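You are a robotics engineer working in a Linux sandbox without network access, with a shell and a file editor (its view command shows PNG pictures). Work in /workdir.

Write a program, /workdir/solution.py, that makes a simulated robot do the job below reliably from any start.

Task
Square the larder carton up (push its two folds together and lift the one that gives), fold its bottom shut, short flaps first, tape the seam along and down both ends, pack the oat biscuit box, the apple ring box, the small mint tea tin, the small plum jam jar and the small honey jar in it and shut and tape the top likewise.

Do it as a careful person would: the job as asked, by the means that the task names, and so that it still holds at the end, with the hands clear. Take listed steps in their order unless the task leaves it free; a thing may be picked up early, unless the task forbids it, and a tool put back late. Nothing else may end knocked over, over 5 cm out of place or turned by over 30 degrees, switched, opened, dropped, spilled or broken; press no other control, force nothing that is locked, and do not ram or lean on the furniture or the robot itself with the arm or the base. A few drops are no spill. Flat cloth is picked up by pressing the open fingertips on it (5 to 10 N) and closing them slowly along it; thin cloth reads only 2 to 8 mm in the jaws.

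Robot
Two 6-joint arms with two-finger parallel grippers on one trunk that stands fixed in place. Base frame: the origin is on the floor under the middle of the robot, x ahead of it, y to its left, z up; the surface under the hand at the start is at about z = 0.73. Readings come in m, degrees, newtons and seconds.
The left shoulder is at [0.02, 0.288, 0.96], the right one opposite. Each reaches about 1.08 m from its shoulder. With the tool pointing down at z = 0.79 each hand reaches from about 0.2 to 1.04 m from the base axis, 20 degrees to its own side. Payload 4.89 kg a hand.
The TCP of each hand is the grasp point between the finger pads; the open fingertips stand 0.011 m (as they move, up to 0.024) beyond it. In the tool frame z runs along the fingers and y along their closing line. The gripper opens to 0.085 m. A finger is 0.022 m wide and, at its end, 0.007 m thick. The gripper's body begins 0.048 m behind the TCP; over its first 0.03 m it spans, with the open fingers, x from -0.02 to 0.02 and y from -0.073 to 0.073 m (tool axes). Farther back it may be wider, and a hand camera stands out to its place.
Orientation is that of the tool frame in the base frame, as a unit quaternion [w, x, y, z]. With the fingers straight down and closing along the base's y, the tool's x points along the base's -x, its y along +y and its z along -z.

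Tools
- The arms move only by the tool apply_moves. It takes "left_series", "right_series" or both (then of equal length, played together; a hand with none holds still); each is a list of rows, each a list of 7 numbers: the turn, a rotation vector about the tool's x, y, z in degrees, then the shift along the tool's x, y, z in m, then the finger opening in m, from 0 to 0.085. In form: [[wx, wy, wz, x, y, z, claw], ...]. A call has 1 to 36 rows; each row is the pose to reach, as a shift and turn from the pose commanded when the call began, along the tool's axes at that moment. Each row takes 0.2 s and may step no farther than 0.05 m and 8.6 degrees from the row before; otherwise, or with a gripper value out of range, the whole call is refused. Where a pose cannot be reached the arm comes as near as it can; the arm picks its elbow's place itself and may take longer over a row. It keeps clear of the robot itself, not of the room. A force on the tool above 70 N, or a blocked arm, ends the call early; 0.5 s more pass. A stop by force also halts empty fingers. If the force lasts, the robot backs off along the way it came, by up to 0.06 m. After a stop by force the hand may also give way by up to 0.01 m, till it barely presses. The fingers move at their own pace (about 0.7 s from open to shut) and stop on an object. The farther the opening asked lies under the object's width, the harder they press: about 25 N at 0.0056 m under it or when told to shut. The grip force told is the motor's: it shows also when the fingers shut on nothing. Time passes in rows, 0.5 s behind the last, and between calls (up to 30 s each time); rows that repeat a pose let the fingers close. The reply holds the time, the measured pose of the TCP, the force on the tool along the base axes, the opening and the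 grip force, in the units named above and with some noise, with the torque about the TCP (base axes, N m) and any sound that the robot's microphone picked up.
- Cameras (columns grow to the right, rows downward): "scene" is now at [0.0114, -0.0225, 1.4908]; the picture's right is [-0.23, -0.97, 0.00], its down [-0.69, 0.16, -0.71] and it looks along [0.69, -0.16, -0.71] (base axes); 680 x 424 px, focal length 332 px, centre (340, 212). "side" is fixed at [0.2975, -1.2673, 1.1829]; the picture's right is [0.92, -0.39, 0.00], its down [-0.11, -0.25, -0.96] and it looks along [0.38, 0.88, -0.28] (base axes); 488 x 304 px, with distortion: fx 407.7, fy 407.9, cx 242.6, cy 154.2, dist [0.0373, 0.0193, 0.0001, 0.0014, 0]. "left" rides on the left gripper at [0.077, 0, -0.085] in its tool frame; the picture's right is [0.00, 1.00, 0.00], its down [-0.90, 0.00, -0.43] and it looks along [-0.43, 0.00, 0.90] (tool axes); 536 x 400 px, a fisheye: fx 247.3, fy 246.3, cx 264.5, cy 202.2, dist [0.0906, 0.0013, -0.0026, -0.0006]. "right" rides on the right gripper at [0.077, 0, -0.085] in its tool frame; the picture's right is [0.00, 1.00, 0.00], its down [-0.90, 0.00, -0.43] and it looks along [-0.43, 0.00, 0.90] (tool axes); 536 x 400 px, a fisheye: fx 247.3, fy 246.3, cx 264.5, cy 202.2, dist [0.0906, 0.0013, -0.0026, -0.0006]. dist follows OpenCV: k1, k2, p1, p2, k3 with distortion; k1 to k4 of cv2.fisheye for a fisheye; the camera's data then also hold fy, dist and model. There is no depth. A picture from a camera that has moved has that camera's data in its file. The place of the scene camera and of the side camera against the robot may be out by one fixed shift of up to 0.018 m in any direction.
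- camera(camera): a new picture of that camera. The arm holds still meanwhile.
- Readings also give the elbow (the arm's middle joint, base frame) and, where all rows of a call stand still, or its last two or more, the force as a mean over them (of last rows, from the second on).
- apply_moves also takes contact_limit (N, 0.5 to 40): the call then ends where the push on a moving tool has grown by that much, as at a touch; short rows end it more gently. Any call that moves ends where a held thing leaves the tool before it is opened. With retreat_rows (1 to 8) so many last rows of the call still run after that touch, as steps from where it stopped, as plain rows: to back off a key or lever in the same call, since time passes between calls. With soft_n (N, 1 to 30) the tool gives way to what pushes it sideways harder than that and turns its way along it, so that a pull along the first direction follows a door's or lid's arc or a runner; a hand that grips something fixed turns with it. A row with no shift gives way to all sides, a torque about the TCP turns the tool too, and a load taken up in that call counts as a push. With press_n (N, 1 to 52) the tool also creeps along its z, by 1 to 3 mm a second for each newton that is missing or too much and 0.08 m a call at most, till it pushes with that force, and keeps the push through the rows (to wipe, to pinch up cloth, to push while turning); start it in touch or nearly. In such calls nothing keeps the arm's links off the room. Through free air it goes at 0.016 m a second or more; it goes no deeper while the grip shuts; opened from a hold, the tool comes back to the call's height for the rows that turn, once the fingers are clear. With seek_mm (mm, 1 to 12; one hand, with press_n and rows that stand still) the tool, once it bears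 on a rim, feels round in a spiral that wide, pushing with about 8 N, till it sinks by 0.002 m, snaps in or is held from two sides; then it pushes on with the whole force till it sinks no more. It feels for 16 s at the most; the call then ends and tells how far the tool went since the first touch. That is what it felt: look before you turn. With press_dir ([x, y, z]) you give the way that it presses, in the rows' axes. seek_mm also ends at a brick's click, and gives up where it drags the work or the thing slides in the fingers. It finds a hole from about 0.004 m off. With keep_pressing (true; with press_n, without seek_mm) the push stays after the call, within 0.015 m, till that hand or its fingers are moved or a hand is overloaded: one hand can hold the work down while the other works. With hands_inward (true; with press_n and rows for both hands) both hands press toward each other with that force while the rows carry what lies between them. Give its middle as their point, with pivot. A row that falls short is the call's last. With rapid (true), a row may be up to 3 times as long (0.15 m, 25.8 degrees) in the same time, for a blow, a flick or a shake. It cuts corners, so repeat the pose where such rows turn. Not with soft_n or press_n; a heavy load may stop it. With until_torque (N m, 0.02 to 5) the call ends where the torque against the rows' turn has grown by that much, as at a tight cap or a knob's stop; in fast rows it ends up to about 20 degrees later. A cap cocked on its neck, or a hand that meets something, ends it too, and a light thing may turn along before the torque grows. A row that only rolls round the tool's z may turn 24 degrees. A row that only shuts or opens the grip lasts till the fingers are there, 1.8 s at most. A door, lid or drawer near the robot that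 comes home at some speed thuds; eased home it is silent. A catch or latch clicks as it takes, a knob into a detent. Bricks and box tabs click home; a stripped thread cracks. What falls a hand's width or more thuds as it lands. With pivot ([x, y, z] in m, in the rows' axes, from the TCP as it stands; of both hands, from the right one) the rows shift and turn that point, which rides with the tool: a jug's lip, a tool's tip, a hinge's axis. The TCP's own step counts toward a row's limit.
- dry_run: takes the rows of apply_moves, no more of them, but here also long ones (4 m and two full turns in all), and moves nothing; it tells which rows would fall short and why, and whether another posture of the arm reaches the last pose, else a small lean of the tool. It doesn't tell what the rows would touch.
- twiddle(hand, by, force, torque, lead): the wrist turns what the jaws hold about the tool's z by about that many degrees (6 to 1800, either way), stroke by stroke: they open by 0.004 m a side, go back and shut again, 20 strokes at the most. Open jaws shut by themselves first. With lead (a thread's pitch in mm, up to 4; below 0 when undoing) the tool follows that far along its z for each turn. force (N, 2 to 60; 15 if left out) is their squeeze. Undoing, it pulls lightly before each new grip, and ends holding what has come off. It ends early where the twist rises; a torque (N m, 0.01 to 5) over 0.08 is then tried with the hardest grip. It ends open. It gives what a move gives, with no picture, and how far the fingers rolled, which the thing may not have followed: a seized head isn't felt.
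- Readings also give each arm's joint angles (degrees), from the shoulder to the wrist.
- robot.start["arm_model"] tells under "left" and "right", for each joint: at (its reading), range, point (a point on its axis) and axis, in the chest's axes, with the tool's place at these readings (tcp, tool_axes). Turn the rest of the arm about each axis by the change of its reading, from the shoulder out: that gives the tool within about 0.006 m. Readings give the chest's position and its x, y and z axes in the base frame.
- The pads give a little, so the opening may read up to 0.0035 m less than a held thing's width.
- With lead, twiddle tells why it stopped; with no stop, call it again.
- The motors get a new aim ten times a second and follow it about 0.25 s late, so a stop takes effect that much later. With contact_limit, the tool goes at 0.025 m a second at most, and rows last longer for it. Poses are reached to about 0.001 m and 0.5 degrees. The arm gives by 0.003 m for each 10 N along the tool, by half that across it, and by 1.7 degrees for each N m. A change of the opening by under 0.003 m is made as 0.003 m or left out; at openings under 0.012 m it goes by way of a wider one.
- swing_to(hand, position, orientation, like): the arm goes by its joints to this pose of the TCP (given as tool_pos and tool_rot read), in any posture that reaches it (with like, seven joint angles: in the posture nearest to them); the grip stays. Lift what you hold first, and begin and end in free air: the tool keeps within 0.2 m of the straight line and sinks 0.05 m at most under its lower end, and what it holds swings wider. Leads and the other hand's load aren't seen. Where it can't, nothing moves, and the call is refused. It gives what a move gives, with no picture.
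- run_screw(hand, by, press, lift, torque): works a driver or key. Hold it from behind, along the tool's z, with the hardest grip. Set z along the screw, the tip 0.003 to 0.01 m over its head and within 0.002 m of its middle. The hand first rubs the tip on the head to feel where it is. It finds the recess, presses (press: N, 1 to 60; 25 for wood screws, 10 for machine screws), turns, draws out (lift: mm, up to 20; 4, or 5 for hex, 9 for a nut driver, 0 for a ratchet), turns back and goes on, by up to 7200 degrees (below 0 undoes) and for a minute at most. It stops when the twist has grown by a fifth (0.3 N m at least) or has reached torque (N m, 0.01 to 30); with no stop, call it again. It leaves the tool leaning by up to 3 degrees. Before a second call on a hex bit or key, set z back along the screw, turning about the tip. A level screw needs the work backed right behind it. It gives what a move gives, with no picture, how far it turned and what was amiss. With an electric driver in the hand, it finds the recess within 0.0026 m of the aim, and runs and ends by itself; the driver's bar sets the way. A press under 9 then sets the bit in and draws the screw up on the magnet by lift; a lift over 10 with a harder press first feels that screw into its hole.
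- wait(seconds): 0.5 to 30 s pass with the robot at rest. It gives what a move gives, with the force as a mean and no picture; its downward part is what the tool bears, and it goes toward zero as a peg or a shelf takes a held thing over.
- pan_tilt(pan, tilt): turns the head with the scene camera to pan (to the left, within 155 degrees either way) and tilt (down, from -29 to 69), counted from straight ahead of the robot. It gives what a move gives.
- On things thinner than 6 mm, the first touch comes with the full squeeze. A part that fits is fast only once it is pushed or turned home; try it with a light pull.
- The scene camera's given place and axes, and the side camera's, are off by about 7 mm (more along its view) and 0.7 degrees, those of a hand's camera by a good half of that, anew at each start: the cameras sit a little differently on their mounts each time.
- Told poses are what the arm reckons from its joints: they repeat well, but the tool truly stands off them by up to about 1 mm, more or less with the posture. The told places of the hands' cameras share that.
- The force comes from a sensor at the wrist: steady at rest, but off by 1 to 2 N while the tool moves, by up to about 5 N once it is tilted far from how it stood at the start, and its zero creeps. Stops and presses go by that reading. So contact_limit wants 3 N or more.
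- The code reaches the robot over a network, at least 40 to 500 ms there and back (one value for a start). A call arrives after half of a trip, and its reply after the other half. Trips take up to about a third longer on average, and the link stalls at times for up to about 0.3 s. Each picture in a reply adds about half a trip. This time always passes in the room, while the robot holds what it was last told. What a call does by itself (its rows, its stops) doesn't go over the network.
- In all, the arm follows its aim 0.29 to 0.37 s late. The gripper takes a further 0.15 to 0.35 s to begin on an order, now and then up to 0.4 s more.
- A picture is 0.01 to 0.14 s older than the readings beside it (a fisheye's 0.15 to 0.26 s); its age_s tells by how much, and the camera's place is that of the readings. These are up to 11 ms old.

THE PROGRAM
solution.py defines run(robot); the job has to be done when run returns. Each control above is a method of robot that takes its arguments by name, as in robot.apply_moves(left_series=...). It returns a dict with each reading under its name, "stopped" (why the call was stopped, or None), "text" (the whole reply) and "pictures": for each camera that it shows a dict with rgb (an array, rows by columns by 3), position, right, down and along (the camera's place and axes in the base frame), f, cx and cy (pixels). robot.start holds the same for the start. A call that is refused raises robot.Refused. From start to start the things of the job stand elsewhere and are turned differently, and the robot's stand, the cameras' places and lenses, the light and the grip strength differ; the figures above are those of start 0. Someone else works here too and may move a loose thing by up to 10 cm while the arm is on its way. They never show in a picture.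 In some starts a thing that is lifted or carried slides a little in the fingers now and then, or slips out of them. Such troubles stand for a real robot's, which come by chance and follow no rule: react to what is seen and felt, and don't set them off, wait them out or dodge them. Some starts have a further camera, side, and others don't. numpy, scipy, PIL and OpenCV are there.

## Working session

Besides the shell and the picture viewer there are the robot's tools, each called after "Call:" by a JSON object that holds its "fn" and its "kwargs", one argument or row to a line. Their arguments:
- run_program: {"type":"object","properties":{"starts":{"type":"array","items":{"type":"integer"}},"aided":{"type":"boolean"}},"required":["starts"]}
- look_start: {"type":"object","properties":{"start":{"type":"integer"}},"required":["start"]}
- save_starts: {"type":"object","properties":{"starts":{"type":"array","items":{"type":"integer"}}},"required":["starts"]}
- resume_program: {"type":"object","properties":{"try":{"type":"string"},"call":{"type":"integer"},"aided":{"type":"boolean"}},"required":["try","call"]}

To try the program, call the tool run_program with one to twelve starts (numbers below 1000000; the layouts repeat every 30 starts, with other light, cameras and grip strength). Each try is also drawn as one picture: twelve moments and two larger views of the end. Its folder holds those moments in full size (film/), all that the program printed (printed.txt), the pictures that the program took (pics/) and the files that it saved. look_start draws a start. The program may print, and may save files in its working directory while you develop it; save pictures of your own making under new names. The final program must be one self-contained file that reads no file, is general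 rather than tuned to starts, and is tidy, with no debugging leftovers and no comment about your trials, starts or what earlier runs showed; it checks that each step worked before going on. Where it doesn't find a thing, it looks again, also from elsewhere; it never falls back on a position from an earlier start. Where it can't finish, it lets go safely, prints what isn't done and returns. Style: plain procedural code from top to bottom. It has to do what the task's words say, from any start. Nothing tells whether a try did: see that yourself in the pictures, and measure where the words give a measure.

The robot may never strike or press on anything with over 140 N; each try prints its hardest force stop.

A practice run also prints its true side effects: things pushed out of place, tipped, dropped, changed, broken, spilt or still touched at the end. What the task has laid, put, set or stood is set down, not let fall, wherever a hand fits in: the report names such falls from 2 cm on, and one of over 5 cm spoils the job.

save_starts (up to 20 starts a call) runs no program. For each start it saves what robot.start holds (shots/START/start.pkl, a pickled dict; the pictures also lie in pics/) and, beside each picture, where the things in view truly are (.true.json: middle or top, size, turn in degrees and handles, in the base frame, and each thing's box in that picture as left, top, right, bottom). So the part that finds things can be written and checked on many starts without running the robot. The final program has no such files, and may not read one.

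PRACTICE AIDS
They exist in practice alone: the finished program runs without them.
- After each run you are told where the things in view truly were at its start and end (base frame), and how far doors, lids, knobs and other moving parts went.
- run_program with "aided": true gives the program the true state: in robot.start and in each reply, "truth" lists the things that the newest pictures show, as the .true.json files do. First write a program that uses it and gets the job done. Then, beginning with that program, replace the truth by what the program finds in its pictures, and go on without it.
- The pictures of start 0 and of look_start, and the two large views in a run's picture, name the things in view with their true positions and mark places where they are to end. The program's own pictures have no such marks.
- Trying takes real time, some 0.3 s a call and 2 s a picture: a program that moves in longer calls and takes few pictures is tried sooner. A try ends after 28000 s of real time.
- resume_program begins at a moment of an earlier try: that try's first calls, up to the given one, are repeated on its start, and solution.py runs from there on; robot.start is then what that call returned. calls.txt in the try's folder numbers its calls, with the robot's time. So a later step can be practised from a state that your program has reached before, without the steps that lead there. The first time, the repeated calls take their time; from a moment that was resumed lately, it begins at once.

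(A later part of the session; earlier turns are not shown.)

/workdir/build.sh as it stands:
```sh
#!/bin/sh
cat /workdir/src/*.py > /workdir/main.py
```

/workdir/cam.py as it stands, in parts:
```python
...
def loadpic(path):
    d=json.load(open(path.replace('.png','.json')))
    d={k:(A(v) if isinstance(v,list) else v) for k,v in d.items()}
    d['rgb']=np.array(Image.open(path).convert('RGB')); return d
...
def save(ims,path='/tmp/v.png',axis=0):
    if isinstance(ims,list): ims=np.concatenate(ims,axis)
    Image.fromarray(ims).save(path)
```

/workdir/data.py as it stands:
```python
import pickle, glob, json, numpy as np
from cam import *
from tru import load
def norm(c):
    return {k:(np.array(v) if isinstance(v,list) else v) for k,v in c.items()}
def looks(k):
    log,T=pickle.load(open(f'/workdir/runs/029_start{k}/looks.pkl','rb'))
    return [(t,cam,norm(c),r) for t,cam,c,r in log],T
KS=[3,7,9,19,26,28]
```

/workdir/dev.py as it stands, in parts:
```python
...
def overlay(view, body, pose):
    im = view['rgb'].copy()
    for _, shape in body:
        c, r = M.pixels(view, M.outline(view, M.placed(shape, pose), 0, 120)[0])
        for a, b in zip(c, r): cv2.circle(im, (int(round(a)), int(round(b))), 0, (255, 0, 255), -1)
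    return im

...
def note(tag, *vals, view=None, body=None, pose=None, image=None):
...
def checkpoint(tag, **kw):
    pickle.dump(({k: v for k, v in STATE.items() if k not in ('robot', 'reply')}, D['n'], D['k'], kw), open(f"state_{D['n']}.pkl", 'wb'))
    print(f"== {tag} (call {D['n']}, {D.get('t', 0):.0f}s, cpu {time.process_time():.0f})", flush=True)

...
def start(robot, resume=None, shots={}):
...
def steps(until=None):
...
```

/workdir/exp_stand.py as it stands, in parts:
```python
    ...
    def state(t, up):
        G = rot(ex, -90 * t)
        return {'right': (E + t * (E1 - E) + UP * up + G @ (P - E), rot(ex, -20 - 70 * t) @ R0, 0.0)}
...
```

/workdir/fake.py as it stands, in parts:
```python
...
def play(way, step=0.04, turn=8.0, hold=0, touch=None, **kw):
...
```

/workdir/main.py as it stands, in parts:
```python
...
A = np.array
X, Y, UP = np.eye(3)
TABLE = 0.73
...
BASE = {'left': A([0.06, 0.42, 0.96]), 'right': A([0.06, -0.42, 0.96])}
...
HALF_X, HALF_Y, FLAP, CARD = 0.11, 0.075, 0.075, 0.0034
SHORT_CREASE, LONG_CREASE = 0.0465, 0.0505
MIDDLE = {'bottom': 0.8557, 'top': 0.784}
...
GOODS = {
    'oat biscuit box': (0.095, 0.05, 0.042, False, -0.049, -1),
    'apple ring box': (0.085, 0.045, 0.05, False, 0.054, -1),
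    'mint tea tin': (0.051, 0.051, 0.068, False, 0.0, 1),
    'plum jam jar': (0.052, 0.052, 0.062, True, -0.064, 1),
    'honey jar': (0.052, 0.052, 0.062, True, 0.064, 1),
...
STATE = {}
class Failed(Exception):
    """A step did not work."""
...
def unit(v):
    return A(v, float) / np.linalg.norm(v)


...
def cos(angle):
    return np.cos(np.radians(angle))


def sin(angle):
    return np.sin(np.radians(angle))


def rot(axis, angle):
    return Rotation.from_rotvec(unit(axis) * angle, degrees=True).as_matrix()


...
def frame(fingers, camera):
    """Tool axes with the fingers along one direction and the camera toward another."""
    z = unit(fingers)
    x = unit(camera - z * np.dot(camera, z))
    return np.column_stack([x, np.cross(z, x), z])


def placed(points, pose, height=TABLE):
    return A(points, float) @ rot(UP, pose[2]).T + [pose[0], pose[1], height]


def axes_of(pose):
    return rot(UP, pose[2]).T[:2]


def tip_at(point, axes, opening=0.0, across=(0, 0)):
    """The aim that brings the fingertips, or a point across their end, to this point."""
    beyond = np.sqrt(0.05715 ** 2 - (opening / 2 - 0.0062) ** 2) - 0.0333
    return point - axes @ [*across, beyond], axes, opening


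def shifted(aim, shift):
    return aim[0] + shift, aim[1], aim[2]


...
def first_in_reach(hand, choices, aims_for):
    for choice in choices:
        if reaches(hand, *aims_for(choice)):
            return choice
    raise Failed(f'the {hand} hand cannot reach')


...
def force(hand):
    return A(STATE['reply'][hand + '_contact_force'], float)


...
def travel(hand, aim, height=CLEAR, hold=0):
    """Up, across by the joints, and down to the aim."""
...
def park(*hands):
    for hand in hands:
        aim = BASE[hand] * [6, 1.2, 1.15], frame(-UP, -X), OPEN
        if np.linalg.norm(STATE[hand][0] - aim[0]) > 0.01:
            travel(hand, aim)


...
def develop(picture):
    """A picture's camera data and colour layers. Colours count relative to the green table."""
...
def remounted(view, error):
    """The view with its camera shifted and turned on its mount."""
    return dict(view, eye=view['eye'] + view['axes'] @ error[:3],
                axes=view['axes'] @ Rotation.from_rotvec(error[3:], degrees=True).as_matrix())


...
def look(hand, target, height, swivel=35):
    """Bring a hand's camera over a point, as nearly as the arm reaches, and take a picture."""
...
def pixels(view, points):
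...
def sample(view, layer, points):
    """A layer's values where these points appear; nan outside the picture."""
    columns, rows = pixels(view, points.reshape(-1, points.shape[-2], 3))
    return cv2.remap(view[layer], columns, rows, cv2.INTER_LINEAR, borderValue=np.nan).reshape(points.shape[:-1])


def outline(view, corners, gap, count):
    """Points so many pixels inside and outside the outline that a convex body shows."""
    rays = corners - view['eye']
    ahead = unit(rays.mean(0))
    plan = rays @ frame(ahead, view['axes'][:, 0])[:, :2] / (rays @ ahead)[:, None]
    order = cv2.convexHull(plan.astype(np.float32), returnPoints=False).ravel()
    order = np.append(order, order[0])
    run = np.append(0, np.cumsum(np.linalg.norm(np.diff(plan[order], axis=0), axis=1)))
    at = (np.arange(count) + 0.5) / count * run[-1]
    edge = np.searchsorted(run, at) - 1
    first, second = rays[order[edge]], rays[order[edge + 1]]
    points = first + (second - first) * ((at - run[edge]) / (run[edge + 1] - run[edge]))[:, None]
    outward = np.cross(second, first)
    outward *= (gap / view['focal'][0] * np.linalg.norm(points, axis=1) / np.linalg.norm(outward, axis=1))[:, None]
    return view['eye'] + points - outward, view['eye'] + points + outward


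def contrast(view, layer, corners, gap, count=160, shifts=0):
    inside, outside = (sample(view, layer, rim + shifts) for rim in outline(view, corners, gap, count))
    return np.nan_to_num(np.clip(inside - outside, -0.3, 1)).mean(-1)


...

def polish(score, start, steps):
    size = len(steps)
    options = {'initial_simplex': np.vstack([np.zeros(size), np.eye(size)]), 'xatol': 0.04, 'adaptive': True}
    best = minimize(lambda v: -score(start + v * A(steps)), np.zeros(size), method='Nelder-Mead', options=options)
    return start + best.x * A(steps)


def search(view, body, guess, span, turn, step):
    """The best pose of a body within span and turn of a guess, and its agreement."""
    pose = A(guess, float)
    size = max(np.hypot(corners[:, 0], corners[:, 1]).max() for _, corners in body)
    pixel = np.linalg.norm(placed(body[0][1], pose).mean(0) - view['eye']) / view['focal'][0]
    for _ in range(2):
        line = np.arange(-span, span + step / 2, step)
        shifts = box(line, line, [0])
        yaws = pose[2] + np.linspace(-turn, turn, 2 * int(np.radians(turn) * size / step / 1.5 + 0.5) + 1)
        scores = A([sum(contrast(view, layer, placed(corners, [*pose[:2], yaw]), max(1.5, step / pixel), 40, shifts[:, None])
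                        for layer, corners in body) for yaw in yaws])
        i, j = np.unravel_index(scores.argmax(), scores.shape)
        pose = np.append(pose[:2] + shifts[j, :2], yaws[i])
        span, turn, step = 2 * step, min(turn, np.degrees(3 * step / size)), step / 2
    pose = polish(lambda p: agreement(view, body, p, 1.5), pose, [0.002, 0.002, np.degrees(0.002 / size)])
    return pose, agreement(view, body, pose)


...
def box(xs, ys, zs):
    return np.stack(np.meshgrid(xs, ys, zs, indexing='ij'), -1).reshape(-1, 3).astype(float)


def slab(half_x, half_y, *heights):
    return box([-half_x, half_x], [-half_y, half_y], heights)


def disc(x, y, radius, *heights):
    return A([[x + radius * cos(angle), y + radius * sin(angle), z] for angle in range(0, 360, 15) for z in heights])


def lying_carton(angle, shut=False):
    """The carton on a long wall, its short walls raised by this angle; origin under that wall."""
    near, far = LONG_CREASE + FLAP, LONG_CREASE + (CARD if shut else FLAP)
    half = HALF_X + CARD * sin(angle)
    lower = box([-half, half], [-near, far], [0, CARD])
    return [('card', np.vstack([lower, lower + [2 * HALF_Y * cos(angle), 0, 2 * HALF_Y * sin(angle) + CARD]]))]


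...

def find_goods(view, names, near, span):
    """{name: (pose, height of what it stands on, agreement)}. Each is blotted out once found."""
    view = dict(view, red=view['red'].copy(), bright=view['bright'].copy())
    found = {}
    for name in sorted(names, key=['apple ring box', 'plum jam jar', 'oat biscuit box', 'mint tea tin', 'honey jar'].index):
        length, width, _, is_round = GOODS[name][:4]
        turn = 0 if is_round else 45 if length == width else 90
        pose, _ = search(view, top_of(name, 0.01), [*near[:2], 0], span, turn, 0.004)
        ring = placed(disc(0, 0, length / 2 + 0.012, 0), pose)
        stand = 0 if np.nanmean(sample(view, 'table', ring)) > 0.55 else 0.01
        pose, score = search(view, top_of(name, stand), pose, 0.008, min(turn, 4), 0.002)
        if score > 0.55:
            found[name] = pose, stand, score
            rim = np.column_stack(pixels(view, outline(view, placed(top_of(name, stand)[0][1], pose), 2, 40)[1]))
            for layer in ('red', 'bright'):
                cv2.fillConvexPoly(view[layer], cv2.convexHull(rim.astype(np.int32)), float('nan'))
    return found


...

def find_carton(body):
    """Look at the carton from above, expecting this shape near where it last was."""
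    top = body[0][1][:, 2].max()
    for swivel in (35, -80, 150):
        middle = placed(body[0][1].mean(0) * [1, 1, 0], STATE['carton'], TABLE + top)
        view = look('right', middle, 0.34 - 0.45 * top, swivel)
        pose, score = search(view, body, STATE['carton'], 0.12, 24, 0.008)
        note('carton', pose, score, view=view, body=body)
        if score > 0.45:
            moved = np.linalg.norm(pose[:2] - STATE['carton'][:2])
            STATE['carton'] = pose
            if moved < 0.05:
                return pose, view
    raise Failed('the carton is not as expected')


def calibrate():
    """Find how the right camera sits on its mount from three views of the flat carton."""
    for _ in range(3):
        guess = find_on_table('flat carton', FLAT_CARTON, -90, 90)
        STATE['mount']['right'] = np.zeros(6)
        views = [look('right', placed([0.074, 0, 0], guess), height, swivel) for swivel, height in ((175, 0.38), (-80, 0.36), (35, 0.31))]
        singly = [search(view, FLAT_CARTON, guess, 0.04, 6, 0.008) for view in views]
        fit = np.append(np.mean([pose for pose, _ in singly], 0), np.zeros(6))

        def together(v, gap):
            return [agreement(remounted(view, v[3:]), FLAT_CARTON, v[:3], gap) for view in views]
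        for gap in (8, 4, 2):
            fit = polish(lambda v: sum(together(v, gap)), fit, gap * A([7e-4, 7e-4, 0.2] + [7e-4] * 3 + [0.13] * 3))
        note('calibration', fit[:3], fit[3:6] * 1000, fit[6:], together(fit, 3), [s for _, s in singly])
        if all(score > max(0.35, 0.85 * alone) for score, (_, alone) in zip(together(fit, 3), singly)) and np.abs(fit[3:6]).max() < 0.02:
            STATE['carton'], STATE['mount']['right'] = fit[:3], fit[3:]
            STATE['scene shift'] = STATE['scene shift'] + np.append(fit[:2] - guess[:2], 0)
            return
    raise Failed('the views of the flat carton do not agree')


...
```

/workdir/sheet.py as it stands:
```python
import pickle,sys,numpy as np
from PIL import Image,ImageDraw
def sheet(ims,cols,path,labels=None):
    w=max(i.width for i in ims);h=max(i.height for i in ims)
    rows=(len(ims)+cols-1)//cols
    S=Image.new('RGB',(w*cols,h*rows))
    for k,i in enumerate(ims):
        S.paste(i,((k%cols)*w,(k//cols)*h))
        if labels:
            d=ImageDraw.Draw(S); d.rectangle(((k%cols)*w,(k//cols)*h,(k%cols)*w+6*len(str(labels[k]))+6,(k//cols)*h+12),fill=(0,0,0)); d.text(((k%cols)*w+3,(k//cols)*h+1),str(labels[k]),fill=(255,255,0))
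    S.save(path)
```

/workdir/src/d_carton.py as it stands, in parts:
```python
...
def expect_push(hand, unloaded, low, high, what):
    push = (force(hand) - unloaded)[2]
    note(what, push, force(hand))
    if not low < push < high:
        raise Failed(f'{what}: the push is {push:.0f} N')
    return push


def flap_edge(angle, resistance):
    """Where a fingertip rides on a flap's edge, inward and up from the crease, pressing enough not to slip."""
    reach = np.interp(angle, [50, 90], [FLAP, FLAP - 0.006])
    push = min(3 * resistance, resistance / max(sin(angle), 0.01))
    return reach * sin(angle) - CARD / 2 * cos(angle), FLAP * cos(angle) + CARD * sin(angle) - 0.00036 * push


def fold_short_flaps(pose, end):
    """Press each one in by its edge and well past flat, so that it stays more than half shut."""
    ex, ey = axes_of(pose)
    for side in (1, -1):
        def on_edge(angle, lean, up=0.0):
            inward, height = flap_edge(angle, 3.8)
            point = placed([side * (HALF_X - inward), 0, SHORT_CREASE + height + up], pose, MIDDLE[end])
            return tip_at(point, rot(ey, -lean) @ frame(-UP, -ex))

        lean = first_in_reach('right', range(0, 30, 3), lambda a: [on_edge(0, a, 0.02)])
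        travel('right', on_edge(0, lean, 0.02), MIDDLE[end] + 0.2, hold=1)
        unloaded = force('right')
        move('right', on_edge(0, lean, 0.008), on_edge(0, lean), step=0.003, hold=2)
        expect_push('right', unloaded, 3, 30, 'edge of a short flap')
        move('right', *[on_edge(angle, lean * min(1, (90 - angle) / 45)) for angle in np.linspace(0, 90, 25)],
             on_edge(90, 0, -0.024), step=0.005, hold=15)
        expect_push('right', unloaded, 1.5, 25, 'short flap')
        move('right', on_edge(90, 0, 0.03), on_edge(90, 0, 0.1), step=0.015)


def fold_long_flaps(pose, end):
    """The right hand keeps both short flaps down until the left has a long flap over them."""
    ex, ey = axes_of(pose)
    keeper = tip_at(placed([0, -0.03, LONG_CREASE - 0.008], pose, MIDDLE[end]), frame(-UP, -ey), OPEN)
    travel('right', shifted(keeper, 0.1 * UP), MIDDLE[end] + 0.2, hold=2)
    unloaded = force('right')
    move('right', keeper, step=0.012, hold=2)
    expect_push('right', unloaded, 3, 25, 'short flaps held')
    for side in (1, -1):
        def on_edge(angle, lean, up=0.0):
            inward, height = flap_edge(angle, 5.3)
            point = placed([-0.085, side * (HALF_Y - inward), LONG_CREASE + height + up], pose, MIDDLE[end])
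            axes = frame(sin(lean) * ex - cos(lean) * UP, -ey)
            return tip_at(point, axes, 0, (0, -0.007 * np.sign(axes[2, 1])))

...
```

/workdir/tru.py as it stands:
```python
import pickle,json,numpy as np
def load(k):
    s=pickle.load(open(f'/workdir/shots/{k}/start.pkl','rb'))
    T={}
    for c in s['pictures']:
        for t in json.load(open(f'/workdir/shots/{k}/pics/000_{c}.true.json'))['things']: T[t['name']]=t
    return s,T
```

Call:
{"fn": "resume_program", "kwargs": {
  "try": "031_start0",
  "call": 47,
  "aided": true
}}

```text
start 0: the program ran to its end; ended at 181 s after 23 calls; force stops 0; side effects: lp carton left bottom is still touched; picture: runs/034_start0/film.png
truly, at the start (base frame, m): larder carton middle [0.722, -0.264, 0.732], turned -80.0 degrees; oat biscuit box middle [0.826, 0.016, 0.761], turned -95.0 degrees; larder carton inside top [0.678, -0.272, 0.808], turned -80.0 degrees; apple ring box middle [0.918, 0.03, 0.765], turned -95.0 degrees; small mint tea tin middle [0.835, 0.12, 0.774], turned -95.0 degrees; small plum jam jar middle [0.744, 0.114, 0.771], turned -95.0 degrees; small honey jar middle [0.736, 0.018, 0.771], turned -95.0 degrees; larder carton back bottom flap middle [0.661, -0.427, 0.741], turned to 0.0 degrees (shut 90.0, open 0.0); larder carton back wall middle [0.748, -0.411, 0.741], turned to 178.0 degrees (shut 90.0, open 0.0); larder carton right bottom flap middle [0.671, -0.461, 0.734], turned to -0.0 degrees (shut 90.0, open 0.0); larder carton front bottom flap middle [0.635, -0.279, 0.732], turned to 0.0 degrees (shut 90.0, open 0.0); larder carton left bottom flap middle [0.632, -0.244, 0.738], turned to 0.0 degrees (shut 90.0, open 0.0); larder carton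 right wall middle [0.755, -0.446, 0.734], turned to 2.0 degrees (shut 90.0, open 0.0); larder carton left wall middle [0.716, -0.229, 0.738], turned to 2.0 degrees (shut 90.0, open 0.0); larder carton back top flap middle [0.836, -0.396, 0.741], turned to 0.0 degrees (shut 90.0, open 0.0); larder carton right top flap middle [0.838, -0.431, 0.734], turned to -0.0 degrees (shut 90.0, open 0.0)
truly, at the end (base frame, m): larder carton middle [0.81, -0.205, 0.856], turned 130.0 degrees; oat biscuit box middle [0.826, 0.016, 0.761], turned -95.0 degrees; larder carton inside top [0.751, -0.255, 0.901], turned 130.0 degrees; apple ring box middle [0.918, 0.03, 0.765], turned -95.0 degrees; small mint tea tin middle [0.835, 0.12, 0.774], turned -95.0 degrees; small plum jam jar middle [0.744, 0.114, 0.771], turned -95.0 degrees; small honey jar middle [0.736, 0.018, 0.771], turned -95.0 degrees; larder carton left bottom flap middle [0.799, -0.309, 0.891], turned to 108.8 degrees (shut 90.0, open 0.0); larder carton front bottom flap middle [0.811, -0.204, 0.945], turned to -1.5 degrees (shut 90.0, open 0.0); larder carton back bottom flap middle [0.689, -0.299, 0.945], turned to 0.1 degrees (shut 90.0, open 0.0); larder carton left wall middle [0.822, -0.337, 0.856], turned to 87.4 degrees (shut 90.0, open 0.0); larder carton back wall middle [0.689, -0.299, 0.856], turned to 92.6 degrees (shut 90.0, open 0.0); larder carton right bottom flap middle [0.677, -0.167, 0.941], turned to -0.0 degrees (shut 90.0, open 0.0); larder carton right wall middle [0.677, -0.167, 0.856], turned to 87.4 degrees (shut 90.0, open 0.0); larder carton left top flap middle [0.822, -0.337, 0.772], turned to 0.0 degrees (shut 90.0, open 0.0); larder carton front top flap middle [0.81, -0.205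, 0.768], turned to 0.0 degrees (shut 90.0, open 0.0)
truly, parts that move: larder carton back bottom flap turns from 90 (shut) to 0 (open) degrees: 0 at the start, -6.4 to 0.1 on the way, 0.1 at the end; larder carton back wall turns from 90 (shut) to 0 (open) degrees: 178 at the start, 92.6 to 178 on the way, 92.6 at the end; larder carton right bottom flap turns from 90 (shut) to 0 (open) degrees: -0 at the start, -0 to -0 on the way, -0 at the end; larder carton front bottom flap turns from 90 (shut) to 0 (open) degrees: 0 at the start, -1.5 to 0.5 on the way, -1.5 at the end; larder carton left bottom flap turns from 90 (shut) to 0 (open) degrees: 0 at the start, -0.1 to 108.8 on the way, 108.8 at the end; larder carton right wall turns from 90 (shut) to 0 (open) degrees: 2 at the start, 2 to 87.4 on the way, 87.4 at the end; larder carton left wall turns from 90 (shut) to 0 (open) degrees: 2 at the start, 2 to 87.4 on the way, 87.4 at the end; larder carton back top flap turns from 90 (shut) to 0 (open) degrees: 0 at the start, 0 to 0 on the way, -0 at the end
== stand (call 47, 0s, cpu 1)
  #49 124s carton: [0.7335 -0.3284 -80.2] 0.7941 
     truth bbf=0 btf=0 bw=95 fbf=0 lbf=0 ltf=0 lw=85 rbf=-0 rtf=-0 rw=85 [0.734, -0.322, 0.732] -81.0 0
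  #49 124s lying: [0.7339 -0.3276 -81.0 87.6] 
  #53 140s pinch: 0.0089 [-1.8 -1.0 18.2] 
     truth bbf=-6 btf=0 bw=95 fbf=0 lbf=0 ltf=0 lw=85 rbf=-0 rtf=-0 rw=85 [0.734, -0.322, 0.732] -81.0 1
  #56 152s hanging: [0.2 -0.3 -1.0] 
     truth bbf=-2 btf=0 bw=97 fbf=0 lbf=0 lw=83 rbf=-0 rtf=-0 rw=83 [0.805, -0.202, 0.857] 135.0 88
== fold bottom (call 60, 158s, cpu 1)
  #62 162s carton: [0.7397 -0.2446 -45.5] 0.6591 
     truth bbf=0 btf=-0 bw=98 fbf=0 lbf=0 lw=82 rbf=-0 rtf=-0 rw=82 [0.806, -0.201, 0.856] 135.0 90
  #64 170s edge of a short flap: 10.3 [-1.3 -0.4 10.0] 
  #66 180s short flap: 1.3 [0 -0.2 1.0] 
     truth bbf=0 bw=93 fbf=-2 ftf=0 lbf=109 ltf=0 lw=87 rbf=-0 rw=87 [0.81, -0.205, 0.856] 130.0 90
FAILED at #67 Traceback (most recent call last):
  File "/workdir/dev.py", line 95, in attempt
    step()
    ~~~~^^
  File "/workdir/main.py", line 1096, in <lambda>
    ('fold bottom', lambda: fold_flaps('bottom')),
                            ~~~~~~~~~~^^^^^^^^^^
  File "/workdir/main.py", line 748, in fold_flaps
    fold_short_flaps(pose, end)
    ~~~~~~~~~~~~~~~~^^^^^^^^^^^
  File "/workdir/main.py", line 710, in fold_short_flaps
    expect_push('right', unloaded, 1.5, 25, 'short flap')
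    ~~~~~~~~~~~^^^^^^^^^^^^^^^^^^^^^^^^^^^^^^^^^^^^^^^^^^
  File "/workdir/main.py", line 683, in expect_push
    raise Failed(f'{what}: the push is {push:.0f} N')
main.Failed: short flap: the push is 1 N

     truth bbf=0 bw=93 fbf=-2 ftf=0 lbf=109 ltf=0 lw=87 rbf=-0 rw=87 [0.81, -0.205, 0.856] 130.0 90
```

```bash
cd /workdir && python - <<'EOF'
s=open('src/d_carton.py').read()
s=s.replace("""             on_edge(90, 0, -0.024), step=0.005, hold=15)
        expect_push('right', unloaded, 1.5, 25, 'short flap')
""","""             shifted(on_edge(90, 0, -0.026), 0.005 * side * ex), step=0.005, hold=15)
        note('short flap', force('right') - unloaded)
""")
open('src/d_carton.py','w').write(s)
EOF
./build.sh; cat > solution.py <<'EOF'
import sys
sys.path.insert(0, '/workdir')
import dev

def run(robot):
    dev.start(robot, ('034', 60), shots={'short flap': ['scene'], 'short flaps held': ['scene', 'side'], 'long flap half shut': ['scene'], 'long flap shut': ['scene'],
        'long flaps held': ['scene', 'side'], 'gun grip': ['right'], 'first wall': ['side', 'right'], 'carton held': ['scene', 'side']})
    def stop(tag, **kw):
        dev.checkpoint(tag, **kw); raise SystemError
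    dev.M.checkpoint = stop
    dev.steps('tip over')
EOF
```

```text
(no output)
```

Call:
{"fn": "resume_program", "kwargs": {
  "try": "034_start0",
  "call": 60,
  "aided": true
}}

```text
start 0: the program ran to its end; ended at 189 s after 13 calls; force stops 0; side effects: none; picture: runs/035_start0/film.png
truly, at the start (base frame, m): larder carton middle [0.722, -0.264, 0.732], turned -80.0 degrees; oat biscuit box middle [0.826, 0.016, 0.761], turned -95.0 degrees; larder carton inside top [0.678, -0.272, 0.808], turned -80.0 degrees; apple ring box middle [0.918, 0.03, 0.765], turned -95.0 degrees; small mint tea tin middle [0.835, 0.12, 0.774], turned -95.0 degrees; small plum jam jar middle [0.744, 0.114, 0.771], turned -95.0 degrees; small honey jar middle [0.736, 0.018, 0.771], turned -95.0 degrees; larder carton back bottom flap middle [0.661, -0.427, 0.741], turned to 0.0 degrees (shut 90.0, open 0.0); larder carton back wall middle [0.748, -0.411, 0.741], turned to 178.0 degrees (shut 90.0, open 0.0); larder carton right bottom flap middle [0.671, -0.461, 0.734], turned to -0.0 degrees (shut 90.0, open 0.0); larder carton front bottom flap middle [0.635, -0.279, 0.732], turned to 0.0 degrees (shut 90.0, open 0.0); larder carton left bottom flap middle [0.632, -0.244, 0.738], turned to 0.0 degrees (shut 90.0, open 0.0); larder carton right wall middle [0.755, -0.446, 0.734], turned to 2.0 degrees (shut 90.0, open 0.0); larder carton left wall middle [0.716, -0.229, 0.738], turned to 2.0 degrees (shut 90.0, open 0.0); larder carton back top flap middle [0.836, -0.396, 0.741], turned to 0.0 degrees (shut 90.0, open 0.0); larder carton right top flap middle [0.838, -0.431, 0.734], turned to -0.0 degrees (shut 90.0, open 0.0)
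truly, at the end (base frame, m): larder carton middle [0.813, -0.207, 0.856], turned 130.0 degrees; oat biscuit box middle [0.826, 0.016, 0.761], turned -95.0 degrees; larder carton inside top [0.754, -0.257, 0.901], turned 130.0 degrees; apple ring box middle [0.918, 0.03, 0.765], turned -95.0 degrees; small mint tea tin middle [0.835, 0.12, 0.774], turned -95.0 degrees; small plum jam jar middle [0.744, 0.114, 0.771], turned -95.0 degrees; small honey jar middle [0.736, 0.018, 0.771], turned -95.0 degrees; larder carton right bottom flap middle [0.68, -0.169, 0.941], turned to -0.0 degrees (shut 90.0, open 0.0); larder carton right wall middle [0.679, -0.169, 0.856], turned to 87.4 degrees (shut 90.0, open 0.0); larder carton back bottom flap middle [0.691, -0.302, 0.945], turned to 0.1 degrees (shut 90.0, open 0.0); larder carton front bottom flap middle [0.813, -0.207, 0.945], turned to -1.5 degrees (shut 90.0, open 0.0); larder carton back wall middle [0.691, -0.302, 0.856], turned to 92.6 degrees (shut 90.0, open 0.0); larder carton left bottom flap middle [0.803, -0.313, 0.92], turned to 63.6 degrees (shut 90.0, open 0.0); larder carton right top flap middle [0.68, -0.169, 0.772], turned to -0.0 degrees (shut 90.0, open 0.0); larder carton back top flap middle [0.692, -0.301, 0.768], turned to 1.4 degrees (shut 90.0, open 0.0); larder carton left wall middle [0.824, -0.34, 0.856], turned to 87.4 degrees (shut 90.0, open 0.0)
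truly, parts that move: larder carton back bottom flap turns from 90 (shut) to 0 (open) degrees: 0 at the start, -6.4 to 0.1 on the way, 0.1 at the end; larder carton back wall turns from 90 (shut) to 0 (open) degrees: 178 at the start, 92.6 to 178 on the way, 92.6 at the end; larder carton right bottom flap turns from 90 (shut) to 0 (open) degrees: -0 at the start, -0 to -0 on the way, -0 at the end; larder carton front bottom flap turns from 90 (shut) to 0 (open) degrees: 0 at the start, -1.5 to 0.5 on the way, -1.5 at the end; larder carton left bottom flap turns from 90 (shut) to 0 (open) degrees: 0 at the start, -0.1 to 110.7 on the way, 63.6 at the end; larder carton right wall turns from 90 (shut) to 0 (open) degrees: 2 at the start, 2 to 87.4 on the way, 87.4 at the end; larder carton left wall turns from 90 (shut) to 0 (open) degrees: 2 at the start, 2 to 87.4 on the way, 87.4 at the end; larder carton back top flap turns from 90 (shut) to 0 (open) degrees: 0 at the start, 0 to 1.4 on the way, 1.4 at the end
== fold bottom (call 60, 0s, cpu 1)
  #62 162s carton: [0.7388 -0.2439 -45.5] 0.6584 
     truth bbf=0 btf=-0 bw=98 fbf=0 lbf=0 lw=82 rbf=-0 rtf=-0 rw=82 [0.806, -0.201, 0.856] 135.0 90
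  #64 170s edge of a short flap: 10.7 [-1.2 -0.4 10.2] 
  #66 181s short flap: [0.1 0.1 2.1] 
     truth bbf=0 bw=93 fbf=-2 ftf=0 lbf=111 ltf=0 lw=87 rbf=-0 rw=87 [0.811, -0.205, 0.856] 130.0 90
  #70 188s edge of a short flap: -0.2 [0.3 0 -0.3] 
FAILED at #70 Traceback (most recent call last):
  File "/workdir/dev.py", line 95, in attempt
    step()
    ~~~~^^
  File "/workdir/main.py", line 1096, in <lambda>
    ('fold bottom', lambda: fold_flaps('bottom')),
                            ~~~~~~~~~~^^^^^^^^^^
  File "/workdir/main.py", line 748, in fold_flaps
    fold_short_flaps(pose, end)
    ~~~~~~~~~~~~~~~~^^^^^^^^^^^
  File "/workdir/main.py", line 707, in fold_short_flaps
    expect_push('right', unloaded, 3, 30, 'edge of a short flap')
    ~~~~~~~~~~~^^^^^^^^^^^^^^^^^^^^^^^^^^^^^^^^^^^^^^^^^^^^^^^^^^
  File "/workdir/main.py", line 683, in expect_push
    raise Failed(f'{what}: the push is {push:.0f} N')
main.Failed: edge of a short flap: the push is -0 N

     truth bbf=0 btf=1 bw=93 fbf=-2 lbf=64 lw=87 rbf=-0 rtf=-0 rw=87 [0.813, -0.207, 0.856] 130.0 90
```

```bash
cd /workdir && python - <<'EOF'
s=open('src/d_carton.py').read()
a=s.index("def flap_edge"); b=s.index("def fold_long_flaps")
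s=s[:a]+'''def fold_short_flaps(pose, end):
    """Push both in together and well past flat, so that they stay more than half shut."""
    ex, ey = axes_of(pose)

    def on_face(hand, angle, gap, lean):
        side, tilt = (1, 0) if hand == 'right' else (-1, 40)
        axes = rot(ex, lean) @ rot(ey, side * tilt) @ frame(-UP, side * ex)
        along, normal = cos(angle) * UP - side * sin(angle) * ex, sin(angle) * UP + side * cos(angle) * ex
        crease = placed([side * HALF_X, 0.09 * sin(lean), SHORT_CREASE], pose, MIDDLE[end])
        return tip_at(crease + 0.052 * along + (CARD + gap + np.abs(normal @ axes[:, :2]) @ [0.011, 0.007]) * normal, axes)

    lean = first_in_reach('right', range(0, 36, 3), lambda a: [shifted(on_face('right', 0, 0.025, a), 0.04 * UP)])
    for hand in ('right', 'left'):
        travel(hand, on_face(hand, 0, 0.025, lean), MIDDLE[end] + 0.17)
    play([{hand: on_face(hand, angle, -0.002, lean) for hand in BASE} for angle in np.linspace(0, 113, 24)], step=0.006, hold=12)
    note('short flaps', force('left'), force('right'))
    play([{hand: on_face(hand, angle, 0, lean) for hand in BASE} for angle in np.linspace(110, 50, 7)], step=0.012)
    play([{hand: shifted(STATE[hand], 0.08 * UP) for hand in BASE}], step=0.02)
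    park('left')


'''+s[b:]
s=s.replace("""            inward, height = flap_edge(angle, 5.3)
""","""            push = min(16, 5.3 / max(sin(angle), 0.01))
            inward = np.interp(angle, [50, 90], [FLAP, FLAP - 0.006]) * sin(angle) - CARD / 2 * cos(angle)
            height = FLAP * cos(angle) + CARD * sin(angle) - 0.00036 * push
""")
open('src/d_carton.py','w').write(s)
EOF
./build.sh; python fake.py 0 3 17; sed -i "s/'short flap': \['scene'\]/'short flaps': ['scene', 'side']/" solution.py
```

```text
--- 0 work [  0.73  -0.23 -45.  ] t=1045 oat:r app:l app:r min:r plu:r hon:r
--- 3 work [  0.85  -0.17 -45.  ] t=1236 oat:l oat:r app:l app:r min:l min:r plu:l plu:r hon:l hon:r
--- 17 work [  0.84  -0.21 -45.  ] t=1083 oat:r app:r min:l min:r plu:r hon:l hon:r
```

Call:
{"fn": "resume_program", "kwargs": {
  "try": "034_start0",
  "call": 60,
  "aided": true
}}

```text
start 0: the program ran to its end; ended at 220 s after 20 calls; force stops 0; side effects: lp carton right bottom is still touched; picture: runs/036_start0/film.png
truly, at the start (base frame, m): larder carton middle [0.722, -0.264, 0.732], turned -80.0 degrees; oat biscuit box middle [0.826, 0.016, 0.761], turned -95.0 degrees; larder carton inside top [0.678, -0.272, 0.808], turned -80.0 degrees; apple ring box middle [0.918, 0.03, 0.765], turned -95.0 degrees; small mint tea tin middle [0.835, 0.12, 0.774], turned -95.0 degrees; small plum jam jar middle [0.744, 0.114, 0.771], turned -95.0 degrees; small honey jar middle [0.736, 0.018, 0.771], turned -95.0 degrees; larder carton back bottom flap middle [0.661, -0.427, 0.741], turned to 0.0 degrees (shut 90.0, open 0.0); larder carton back wall middle [0.748, -0.411, 0.741], turned to 178.0 degrees (shut 90.0, open 0.0); larder carton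 right bottom flap middle [0.671, -0.461, 0.734], turned to -0.0 degrees (shut 90.0, open 0.0); larder carton front bottom flap middle [0.635, -0.279, 0.732], turned to 0.0 degrees (shut 90.0, open 0.0); larder carton left bottom flap middle [0.632, -0.244, 0.738], turned to 0.0 degrees (shut 90.0, open 0.0); larder carton right wall middle [0.755, -0.446, 0.734], turned to 2.0 degrees (shut 90.0, open 0.0); larder carton left wall middle [0.716, -0.229, 0.738], turned to 2.0 degrees (shut 90.0, open 0.0); larder carton back top flap middle [0.836, -0.396, 0.741], turned to 0.0 degrees (shut 90.0, open 0.0); larder carton right top flap middle [0.838, -0.431, 0.734], turned to -0.0 degrees (shut 90.0, open 0.0)
truly, at the end (base frame, m): larder carton middle [0.783, -0.178, 0.856], turned 135.0 degrees; oat biscuit box middle [0.826, 0.016, 0.761], turned -95.0 degrees; larder carton inside top [0.729, -0.232, 0.901], turned 135.0 degrees; apple ring box middle [0.918, 0.03, 0.765], turned -95.0 degrees; small mint tea tin middle [0.835, 0.12, 0.774], turned -95.0 degrees; small plum jam jar middle [0.744, 0.114, 0.771], turned -95.0 degrees; small honey jar middle [0.736, 0.018, 0.771], turned -95.0 degrees; larder carton right bottom flap middle [0.673, -0.179, 0.899], turned to 96.5 degrees (shut 90.0, open 0.0); larder carton back bottom flap middle [0.669, -0.283, 0.945], turned to -1.4 degrees (shut 90.0, open 0.0); larder carton back wall middle [0.67, -0.282, 0.856], turned to 92.5 degrees (shut 90.0, open 0.0); larder carton left bottom flap middle [0.781, -0.283, 0.916], turned to 69.9 degrees (shut 90.0, open 0.0); larder carton right wall middle [0.647, -0.151, 0.856], turned to 87.5 degrees (shut 90.0, open 0.0); larder carton front bottom flap middle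 [0.783, -0.178, 0.945], turned to -0.4 degrees (shut 90.0, open 0.0); larder carton left wall middle [0.805, -0.309, 0.856], turned to 87.5 degrees (shut 90.0, open 0.0); larder carton back top flap middle [0.67, -0.282, 0.768], turned to 0.1 degrees (shut 90.0, open 0.0); larder carton right top flap middle [0.648, -0.151, 0.772], turned to 0.0 degrees (shut 90.0, open 0.0)
truly, parts that move: larder carton back bottom flap turns from 90 (shut) to 0 (open) degrees: 0 at the start, -1.4 to 0.1 on the way, -1.4 at the end; larder carton back wall turns from 90 (shut) to 0 (open) degrees: 178 at the start, 92.5 to 178 on the way, 92.5 at the end; larder carton right bottom flap turns from 90 (shut) to 0 (open) degrees: -0 at the start, -0 to 104 on the way, 96.5 at the end; larder carton front bottom flap turns from 90 (shut) to 0 (open) degrees: 0 at the start, -0.4 to 0.5 on the way, -0.4 at the end; larder carton left bottom flap turns from 90 (shut) to 0 (open) degrees: 0 at the start, 0 to 122.5 on the way, 69.9 at the end; larder carton right wall turns from 90 (shut) to 0 (open) degrees: 2 at the start, 2 to 87.5 on the way, 87.5 at the end; larder carton left wall turns from 90 (shut) to 0 (open) degrees: 2 at the start, 2 to 87.5 on the way, 87.5 at the end; larder carton back top flap turns from 90 (shut) to 0 (open) degrees: 0 at the start, 0 to 0.1 on the way, 0.1 at the end
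== fold bottom (call 60, 0s, cpu 1)
  #62 162s carton: [0.7388 -0.2438 -45.6] 0.656 
     truth bbf=0 btf=-0 bw=98 fbf=0 lbf=0 lw=82 rbf=-0 rtf=-0 rw=82 [0.806, -0.201, 0.856] 135.0 90
  #67 189s short flaps: [-0.7 -0.1 2.6] [-0.7 -0.1 5.7] 
     truth bbf=-1 bw=93 fbf=-0 lbf=122 ltf=-0 lw=87 rbf=104 rtf=0 rw=87 [0.783, -0.178, 0.856] 135.0 90
  #74 209s carton: [0.7122 -0.2162 -47.3] 0.4831 
     truth bbf=-1 btf=0 bw=93 fbf=-0 lbf=70 ltf=-0 lw=87 rbf=59 rw=87 [0.783, -0.178, 0.856] 135.0 90
  #76 219s short flaps held: 3.0 [-0.3 -0.3 2.6] 
     truth bbf=-1 btf=0 bw=92 fbf=-0 lbf=70 lw=88 rbf=96 rtf=0 rw=88 [0.783, -0.178, 0.856] 135.0 90
FAILED at #77 Traceback (most recent call last):
  File "/workdir/dev.py", line 95, in attempt
    step()
    ~~~~^^
  File "/workdir/main.py", line 1092, in <lambda>
    ('fold bottom', lambda: fold_flaps('bottom')),
                            ~~~~~~~~~~^^^^^^^^^^
  File "/workdir/main.py", line 746, in fold_flaps
    fold_long_flaps(pose, end)
    ~~~~~~~~~~~~~~~^^^^^^^^^^^
  File "/workdir/main.py", line 715, in fold_long_flaps
    expect_push('right', unloaded, 3, 25, 'short flaps held')
    ~~~~~~~~~~~^^^^^^^^^^^^^^^^^^^^^^^^^^^^^^^^^^^^^^^^^^^^^^
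  File "/workdir/main.py", line 683, in expect_push
    raise Failed(f'{what}: the push is {push:.0f} N')
main.Failed: short flaps held: the push is 3 N

     truth bbf=-1 btf=0 bw=92 fbf=-0 lbf=70 lw=88 rbf=96 rtf=0 rw=88 [0.783, -0.178, 0.856] 135.0 90
```

```bash
cd /workdir && cat > ov.py <<'EOF'
import sys,glob,os
from sheet import *
# usage: ov.py run cols scale items ; item = o_074 (overlay) or picture index pattern or -N (last N pictures)
run=sorted(glob.glob(f'/workdir/runs/{sys.argv[1]}*'))[-1]
cols=int(sys.argv[2]); sc=float(sys.argv[3]); fs=[]
allp=sorted(glob.glob(f'{run}/pics/*.png'),key=lambda f:int(os.path.basename(f).split('_')[0]))
for p in sys.argv[4:]:
    if p.startswith('o_'): fs+=sorted(glob.glob(f'{run}/{p}*.png'))
    elif p.startswith('-'): fs+=allp[int(p):]
    else: fs+=sorted(glob.glob(f'{run}/pics/{p}*.png'))
if not fs: print(' '.join(os.path.basename(f)[:-4] for f in allp+sorted(glob.glob(f'{run}/o_*.png')))); sys.exit()
ims=[Image.open(f).convert('RGB') for f in fs]
ims=[i.crop((150,30,600,330)).resize((600,400),Image.LANCZOS) if 'scene' in f and not os.environ.get('FULL') else i for i,f in zip(ims,fs)]
ims=[i.resize((int(i.width*sc),int(i.height*sc)),Image.LANCZOS) for i in ims]
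sheet(ims,cols,'/tmp/v.png',[os.path.basename(f)[:-4] for f in fs])
EOF
python ov.py 036 2 1 o_062 o_074
```

```text
(no output)
```

View /tmp/v.png

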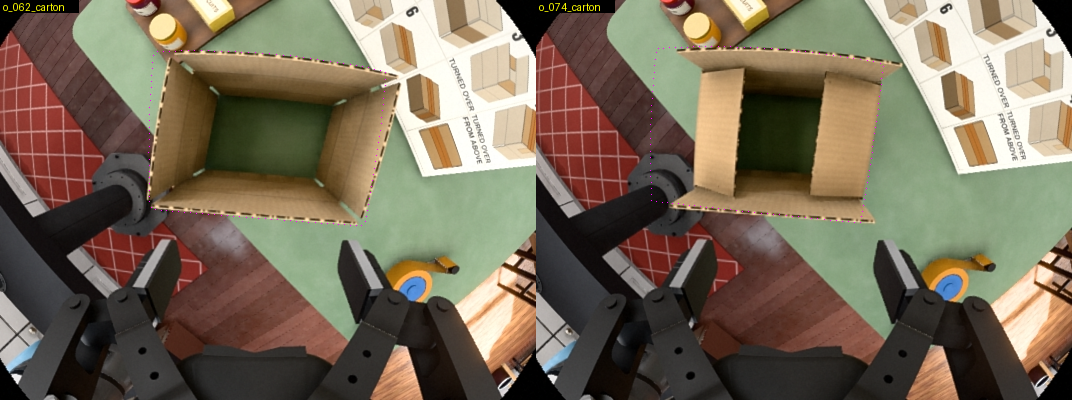

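```bash
cd /workdir && python - <<'EOF'
s=open('src/b_sight.py').read()
a=s.index("def outline("); b=s.index("def polish(")
s=s[:a]+'''def outline(view, parts, gap, count):
    """About count points so many pixels inside and outside the outline that these convex parts show together."""
    ahead = unit(parts[0].mean(0) - view['eye'])
    across = frame(ahead, view['axes'][:, 0])[:, :2]
    hulls = []
    for rays in (part - view['eye'] for part in parts):
        hulls.append(rays[cv2.convexHull((rays @ across / (rays @ ahead)[:, None]).astype(np.float32), returnPoints=False).ravel()])
    first, second = np.vstack(hulls), np.vstack([np.roll(hull, -1, 0) for hull in hulls])
    outward = np.cross(second, first)
    spans = np.linalg.norm(outward, axis=1) + 1e-12
    outward /= spans[:, None]
    run = np.append(0, np.cumsum(spans / np.sum(first * second, axis=1)))
    at = (np.arange(count * len(parts)) + 0.5) / (count * len(parts)) * run[-1]
    edge = np.searchsorted(run, at) - 1
    points = first[edge] + (second - first)[edge] * ((at - run[edge]) / np.diff(run)[edge])[:, None]
    step = outward[edge] * gap / view['focal'][0] * np.linalg.norm(points, axis=1)[:, None]
    starts = np.cumsum([0] + [len(hull) for hull in hulls[:-1]])
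    shown = (np.maximum.reduceat((points + step) @ outward.T, starts, axis=1) > 0).all(1)
    return view['eye'] + (points - step)[shown], view['eye'] + (points + step)[shown]


def agreement(view, body, pose, gap=3, count=160, shifts=0):
    """How well a body, {layer: convex parts}, matches the picture at this pose: up to 1."""
    scores = []
    for layer, parts in body.items():
        inside, outside = (sample(view, layer, rim + shifts) for rim in outline(view, [placed(part, pose) for part in parts], gap, count))
        scores.append(np.nan_to_num(np.clip(inside - outside, -0.3, 1)).mean(-1))
    return np.mean(scores, axis=0)


'''+s[b:]
s=s.replace("""    size = max(np.hypot(corners[:, 0], corners[:, 1]).max() for _, corners in body)
    pixel = np.linalg.norm(placed(body[0][1], pose).mean(0) - view['eye']) / view['focal'][0]
""","""    corners = corners_of(body)
    size = np.hypot(corners[:, 0], corners[:, 1]).max()
    pixel = np.linalg.norm(placed(corners, pose).mean(0) - view['eye']) / view['focal'][0]
""")
s=s.replace("""        scores = A([sum(contrast(view, layer, placed(corners, [*pose[:2], yaw]), max(1.5, step / pixel), 40, shifts[:, None])
                        for layer, corners in body) for yaw in yaws])
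""","""        scores = A([agreement(view, body, [*pose[:2], yaw], max(1.5, step / pixel), 40, shifts[:, None]) for yaw in yaws])
""")
a=s.index("def lying_carton("); b=s.index("def find_goods(")
s=s[:a]+'''def corners_of(body):
    return np.vstack([part for parts in body.values() for part in parts])


def lying_carton(angle, shut=False):
    """The carton on a long wall, its short walls raised by this angle; origin under that wall."""
    near, far = LONG_CREASE + FLAP, LONG_CREASE + (CARD if shut else FLAP)
    half = HALF_X + CARD * sin(angle)
    lower = box([-half, half], [-near, far], [0, CARD])
    return {'card': [np.vstack([lower, lower + [2 * HALF_Y * cos(angle), 0, 2 * HALF_Y * sin(angle) + CARD]])]}


def standing_carton(end, skew=0, far=0, near=0, left=0, right=0):
    """The carton with that end up, skewed and with its short and long flaps folded by these angles."""
    middle = MIDDLE[end] - TABLE
    parts = [slab(HALF_X, HALF_Y, 0, 2 * CARD)] if end == 'top' else []
    for side, short, long in ((1, far, left), (-1, near, right)):
        parts += [part * [side, side, 1] for part in (
            box([HALF_X, HALF_X + CARD], [-HALF_Y, HALF_Y], [0, middle + SHORT_CREASE]),
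            box([-HALF_X, HALF_X], [HALF_Y, HALF_Y + CARD], [0, middle + LONG_CREASE]),
            box([0, CARD], [CARD - HALF_Y, HALF_Y - CARD], [0, FLAP]) @ rot(Y, short) + [HALF_X, 0, middle + SHORT_CREASE],
            box([-HALF_X, HALF_X], [0, CARD], [0, FLAP]) @ rot(X, -long) + [0, HALF_Y, middle + LONG_CREASE])]
    return {'card': [part @ [[1, 0, 0], [sin(skew), cos(skew), 0], [0, 0, 1]] for part in parts]}


FLAT_CARTON = {'card': [np.vstack([box([-0.11], [-0.1255, 0.1255], [0, CARD]), box([-0.111], [-0.1215, 0.1215], [0.007]),
                                   box([0.04, 0.259], [-0.1255, 0.1255], [0.0125]), box([0.259], [-0.1215, 0.1215], [0.005])])]}
GUN = {'blue': [disc(0.036, 0.008, 0.037, 0.055), box([-0.153, -0.032], [-0.028, -0.006], [0.009, 0.049])],
       'orange': [disc(0.036, 0.008, 0.054, 0.005, 0.053)]}


def top_of(name, stand):
    """What shows of one of the goods from above, where it stands this high over the table."""
    length, width, height = GOODS[name][:3]
    top = stand + height
    if name == 'apple ring box':
        return {'red': [slab(length / 2, width / 2, top)], 'bright': [slab(length / 2 - 0.005, width / 2 - 0.0057, top)]}
    if GOODS[name][3]:
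        return {'red' if name == 'plum jam jar' else 'bright': [disc(0, 0, 0.0235, top)]}
    return {'bright': [slab(length / 2, width / 2, top)]}


'''+s[b:]
s=s.replace("outline(view, placed(top_of(name, stand)[0][1], pose), 2, 40)","outline(view, [placed(corners_of(top_of(name, stand)), pose)], 2, 40)")
open('src/b_sight.py','w').write(s)

s=open('src/c_find.py').read()
a=s.index("def find_carton("); b=s.index("def calibrate(")
s=s[:a]+'''def find_carton(shape, *angles):
    """Look for the carton near where it last was. Gives its pose, the angles of its shape and the view."""
    corners = corners_of(shape(*angles))
    top = corners[:, 2].max()
    for swivel in (35, -80, 150):
        middle = placed((corners.min(0) + corners.max(0)) * [0.5, 0.5, 0], STATE['carton'], TABLE + top)
        view = look('right', middle, 0.34 - 0.45 * top, swivel)
        fit = np.append(search(view, shape(*angles), STATE['carton'], 0.12, 24, 0.008)[0], angles)
        for gap in (6, 2):
            fit = polish(lambda v: agreement(view, shape(*v[3:]), v, gap, 80) - 1e-5 * np.sum((v[3:] - angles) ** 2),
                         fit, gap * A([8e-4, 8e-4, 0.3] + [1] * len(angles)))
        score = agreement(view, shape(*fit[3:]), fit)
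        note('carton', fit, score, view=view, body=shape(*fit[3:]))
        if score > 0.5:
            moved = np.linalg.norm(fit[:2] - STATE['carton'][:2])
            STATE['carton'] = fit[:3]
            if moved < 0.05:
                return fit[:3], fit[3:], view
    raise Failed('the carton is not as expected')


'''+s[b:]
open('src/c_find.py','w').write(s)
s=open('dev.py').read()
s=s.replace("""    for _, shape in body:
        c, r = M.pixels(view, M.outline(view, M.placed(shape, pose), 0, 120)[0])
""","""    for parts in body.values():
        c, r = M.pixels(view, sum(M.outline(view, [M.placed(p, pose) for p in parts], 0.5, 100)) / 2)
""")
open('dev.py','w').write(s)
EOF
./build.sh; cat > t_fit.py <<'EOF'
import dev, pickle, glob, time
from main import *
import main as M
from cam import loadpic, save
def refit(run, state, name, guess, shape, *angles):
    r=glob.glob(f'/workdir/runs/{run}*')[0]
    st=pickle.load(open(glob.glob(f'/workdir/runs/{state[0]}*/state_{state[1]}.pkl')[0],'rb'))[0]
    v=remounted(M.develop(loadpic(glob.glob(f'{r}/pics/{name}*.png')[0])),st['mount']['right'])
    M.look=lambda *a: v
    ims=[]
    M.note=lambda tag,fit,score,view,body: (print(fit.round(4),round(float(score),2)), ims.append(dev.overlay(view,body,fit)))
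    STATE['carton']=A(guess); t=time.time()
    try: find_carton(shape,*angles)
    except Failed: print('failed')
    print(f'{time.time()-t:.1f}s'); return ims[-1], v
if __name__=='__main__':
    import os
    print([os.path.basename(f) for f in sorted(glob.glob('/workdir/runs/036*/pics/*right.png'))])
EOF
python t_fit.py
```

```text
['087_right.png', '102_right.png', '109_right.png']
```

```bash
cd /workdir && cat > /tmp/t.py <<'EOF'
import sys; sys.path.insert(0,'/workdir')
from t_fit import *
a,_=refit('036',('034',60),'087',[0.74,-0.24,-45],lambda *a: standing_carton('bottom',*a),0)
b,_=refit('036',('034',60),'102',[0.74,-0.24,-45],lambda *a: standing_carton('bottom',*a),0,66,66)
c,_=refit('031',('034',60),'063',[0.73,-0.32,-80],lying_carton,88)
save([a,b],axis=1)
EOF
python /tmp/t.py
```

```text
[  0.7433  -0.2483 -45.5346   8.2911] 0.71
0.6s
[  0.7238  -0.2315 -44.8213   3.7538  69.3071  59.9756] 0.75
1.0s
[  0.7338  -0.3267 -81.0174  87.1216] 0.82
0.3s
```

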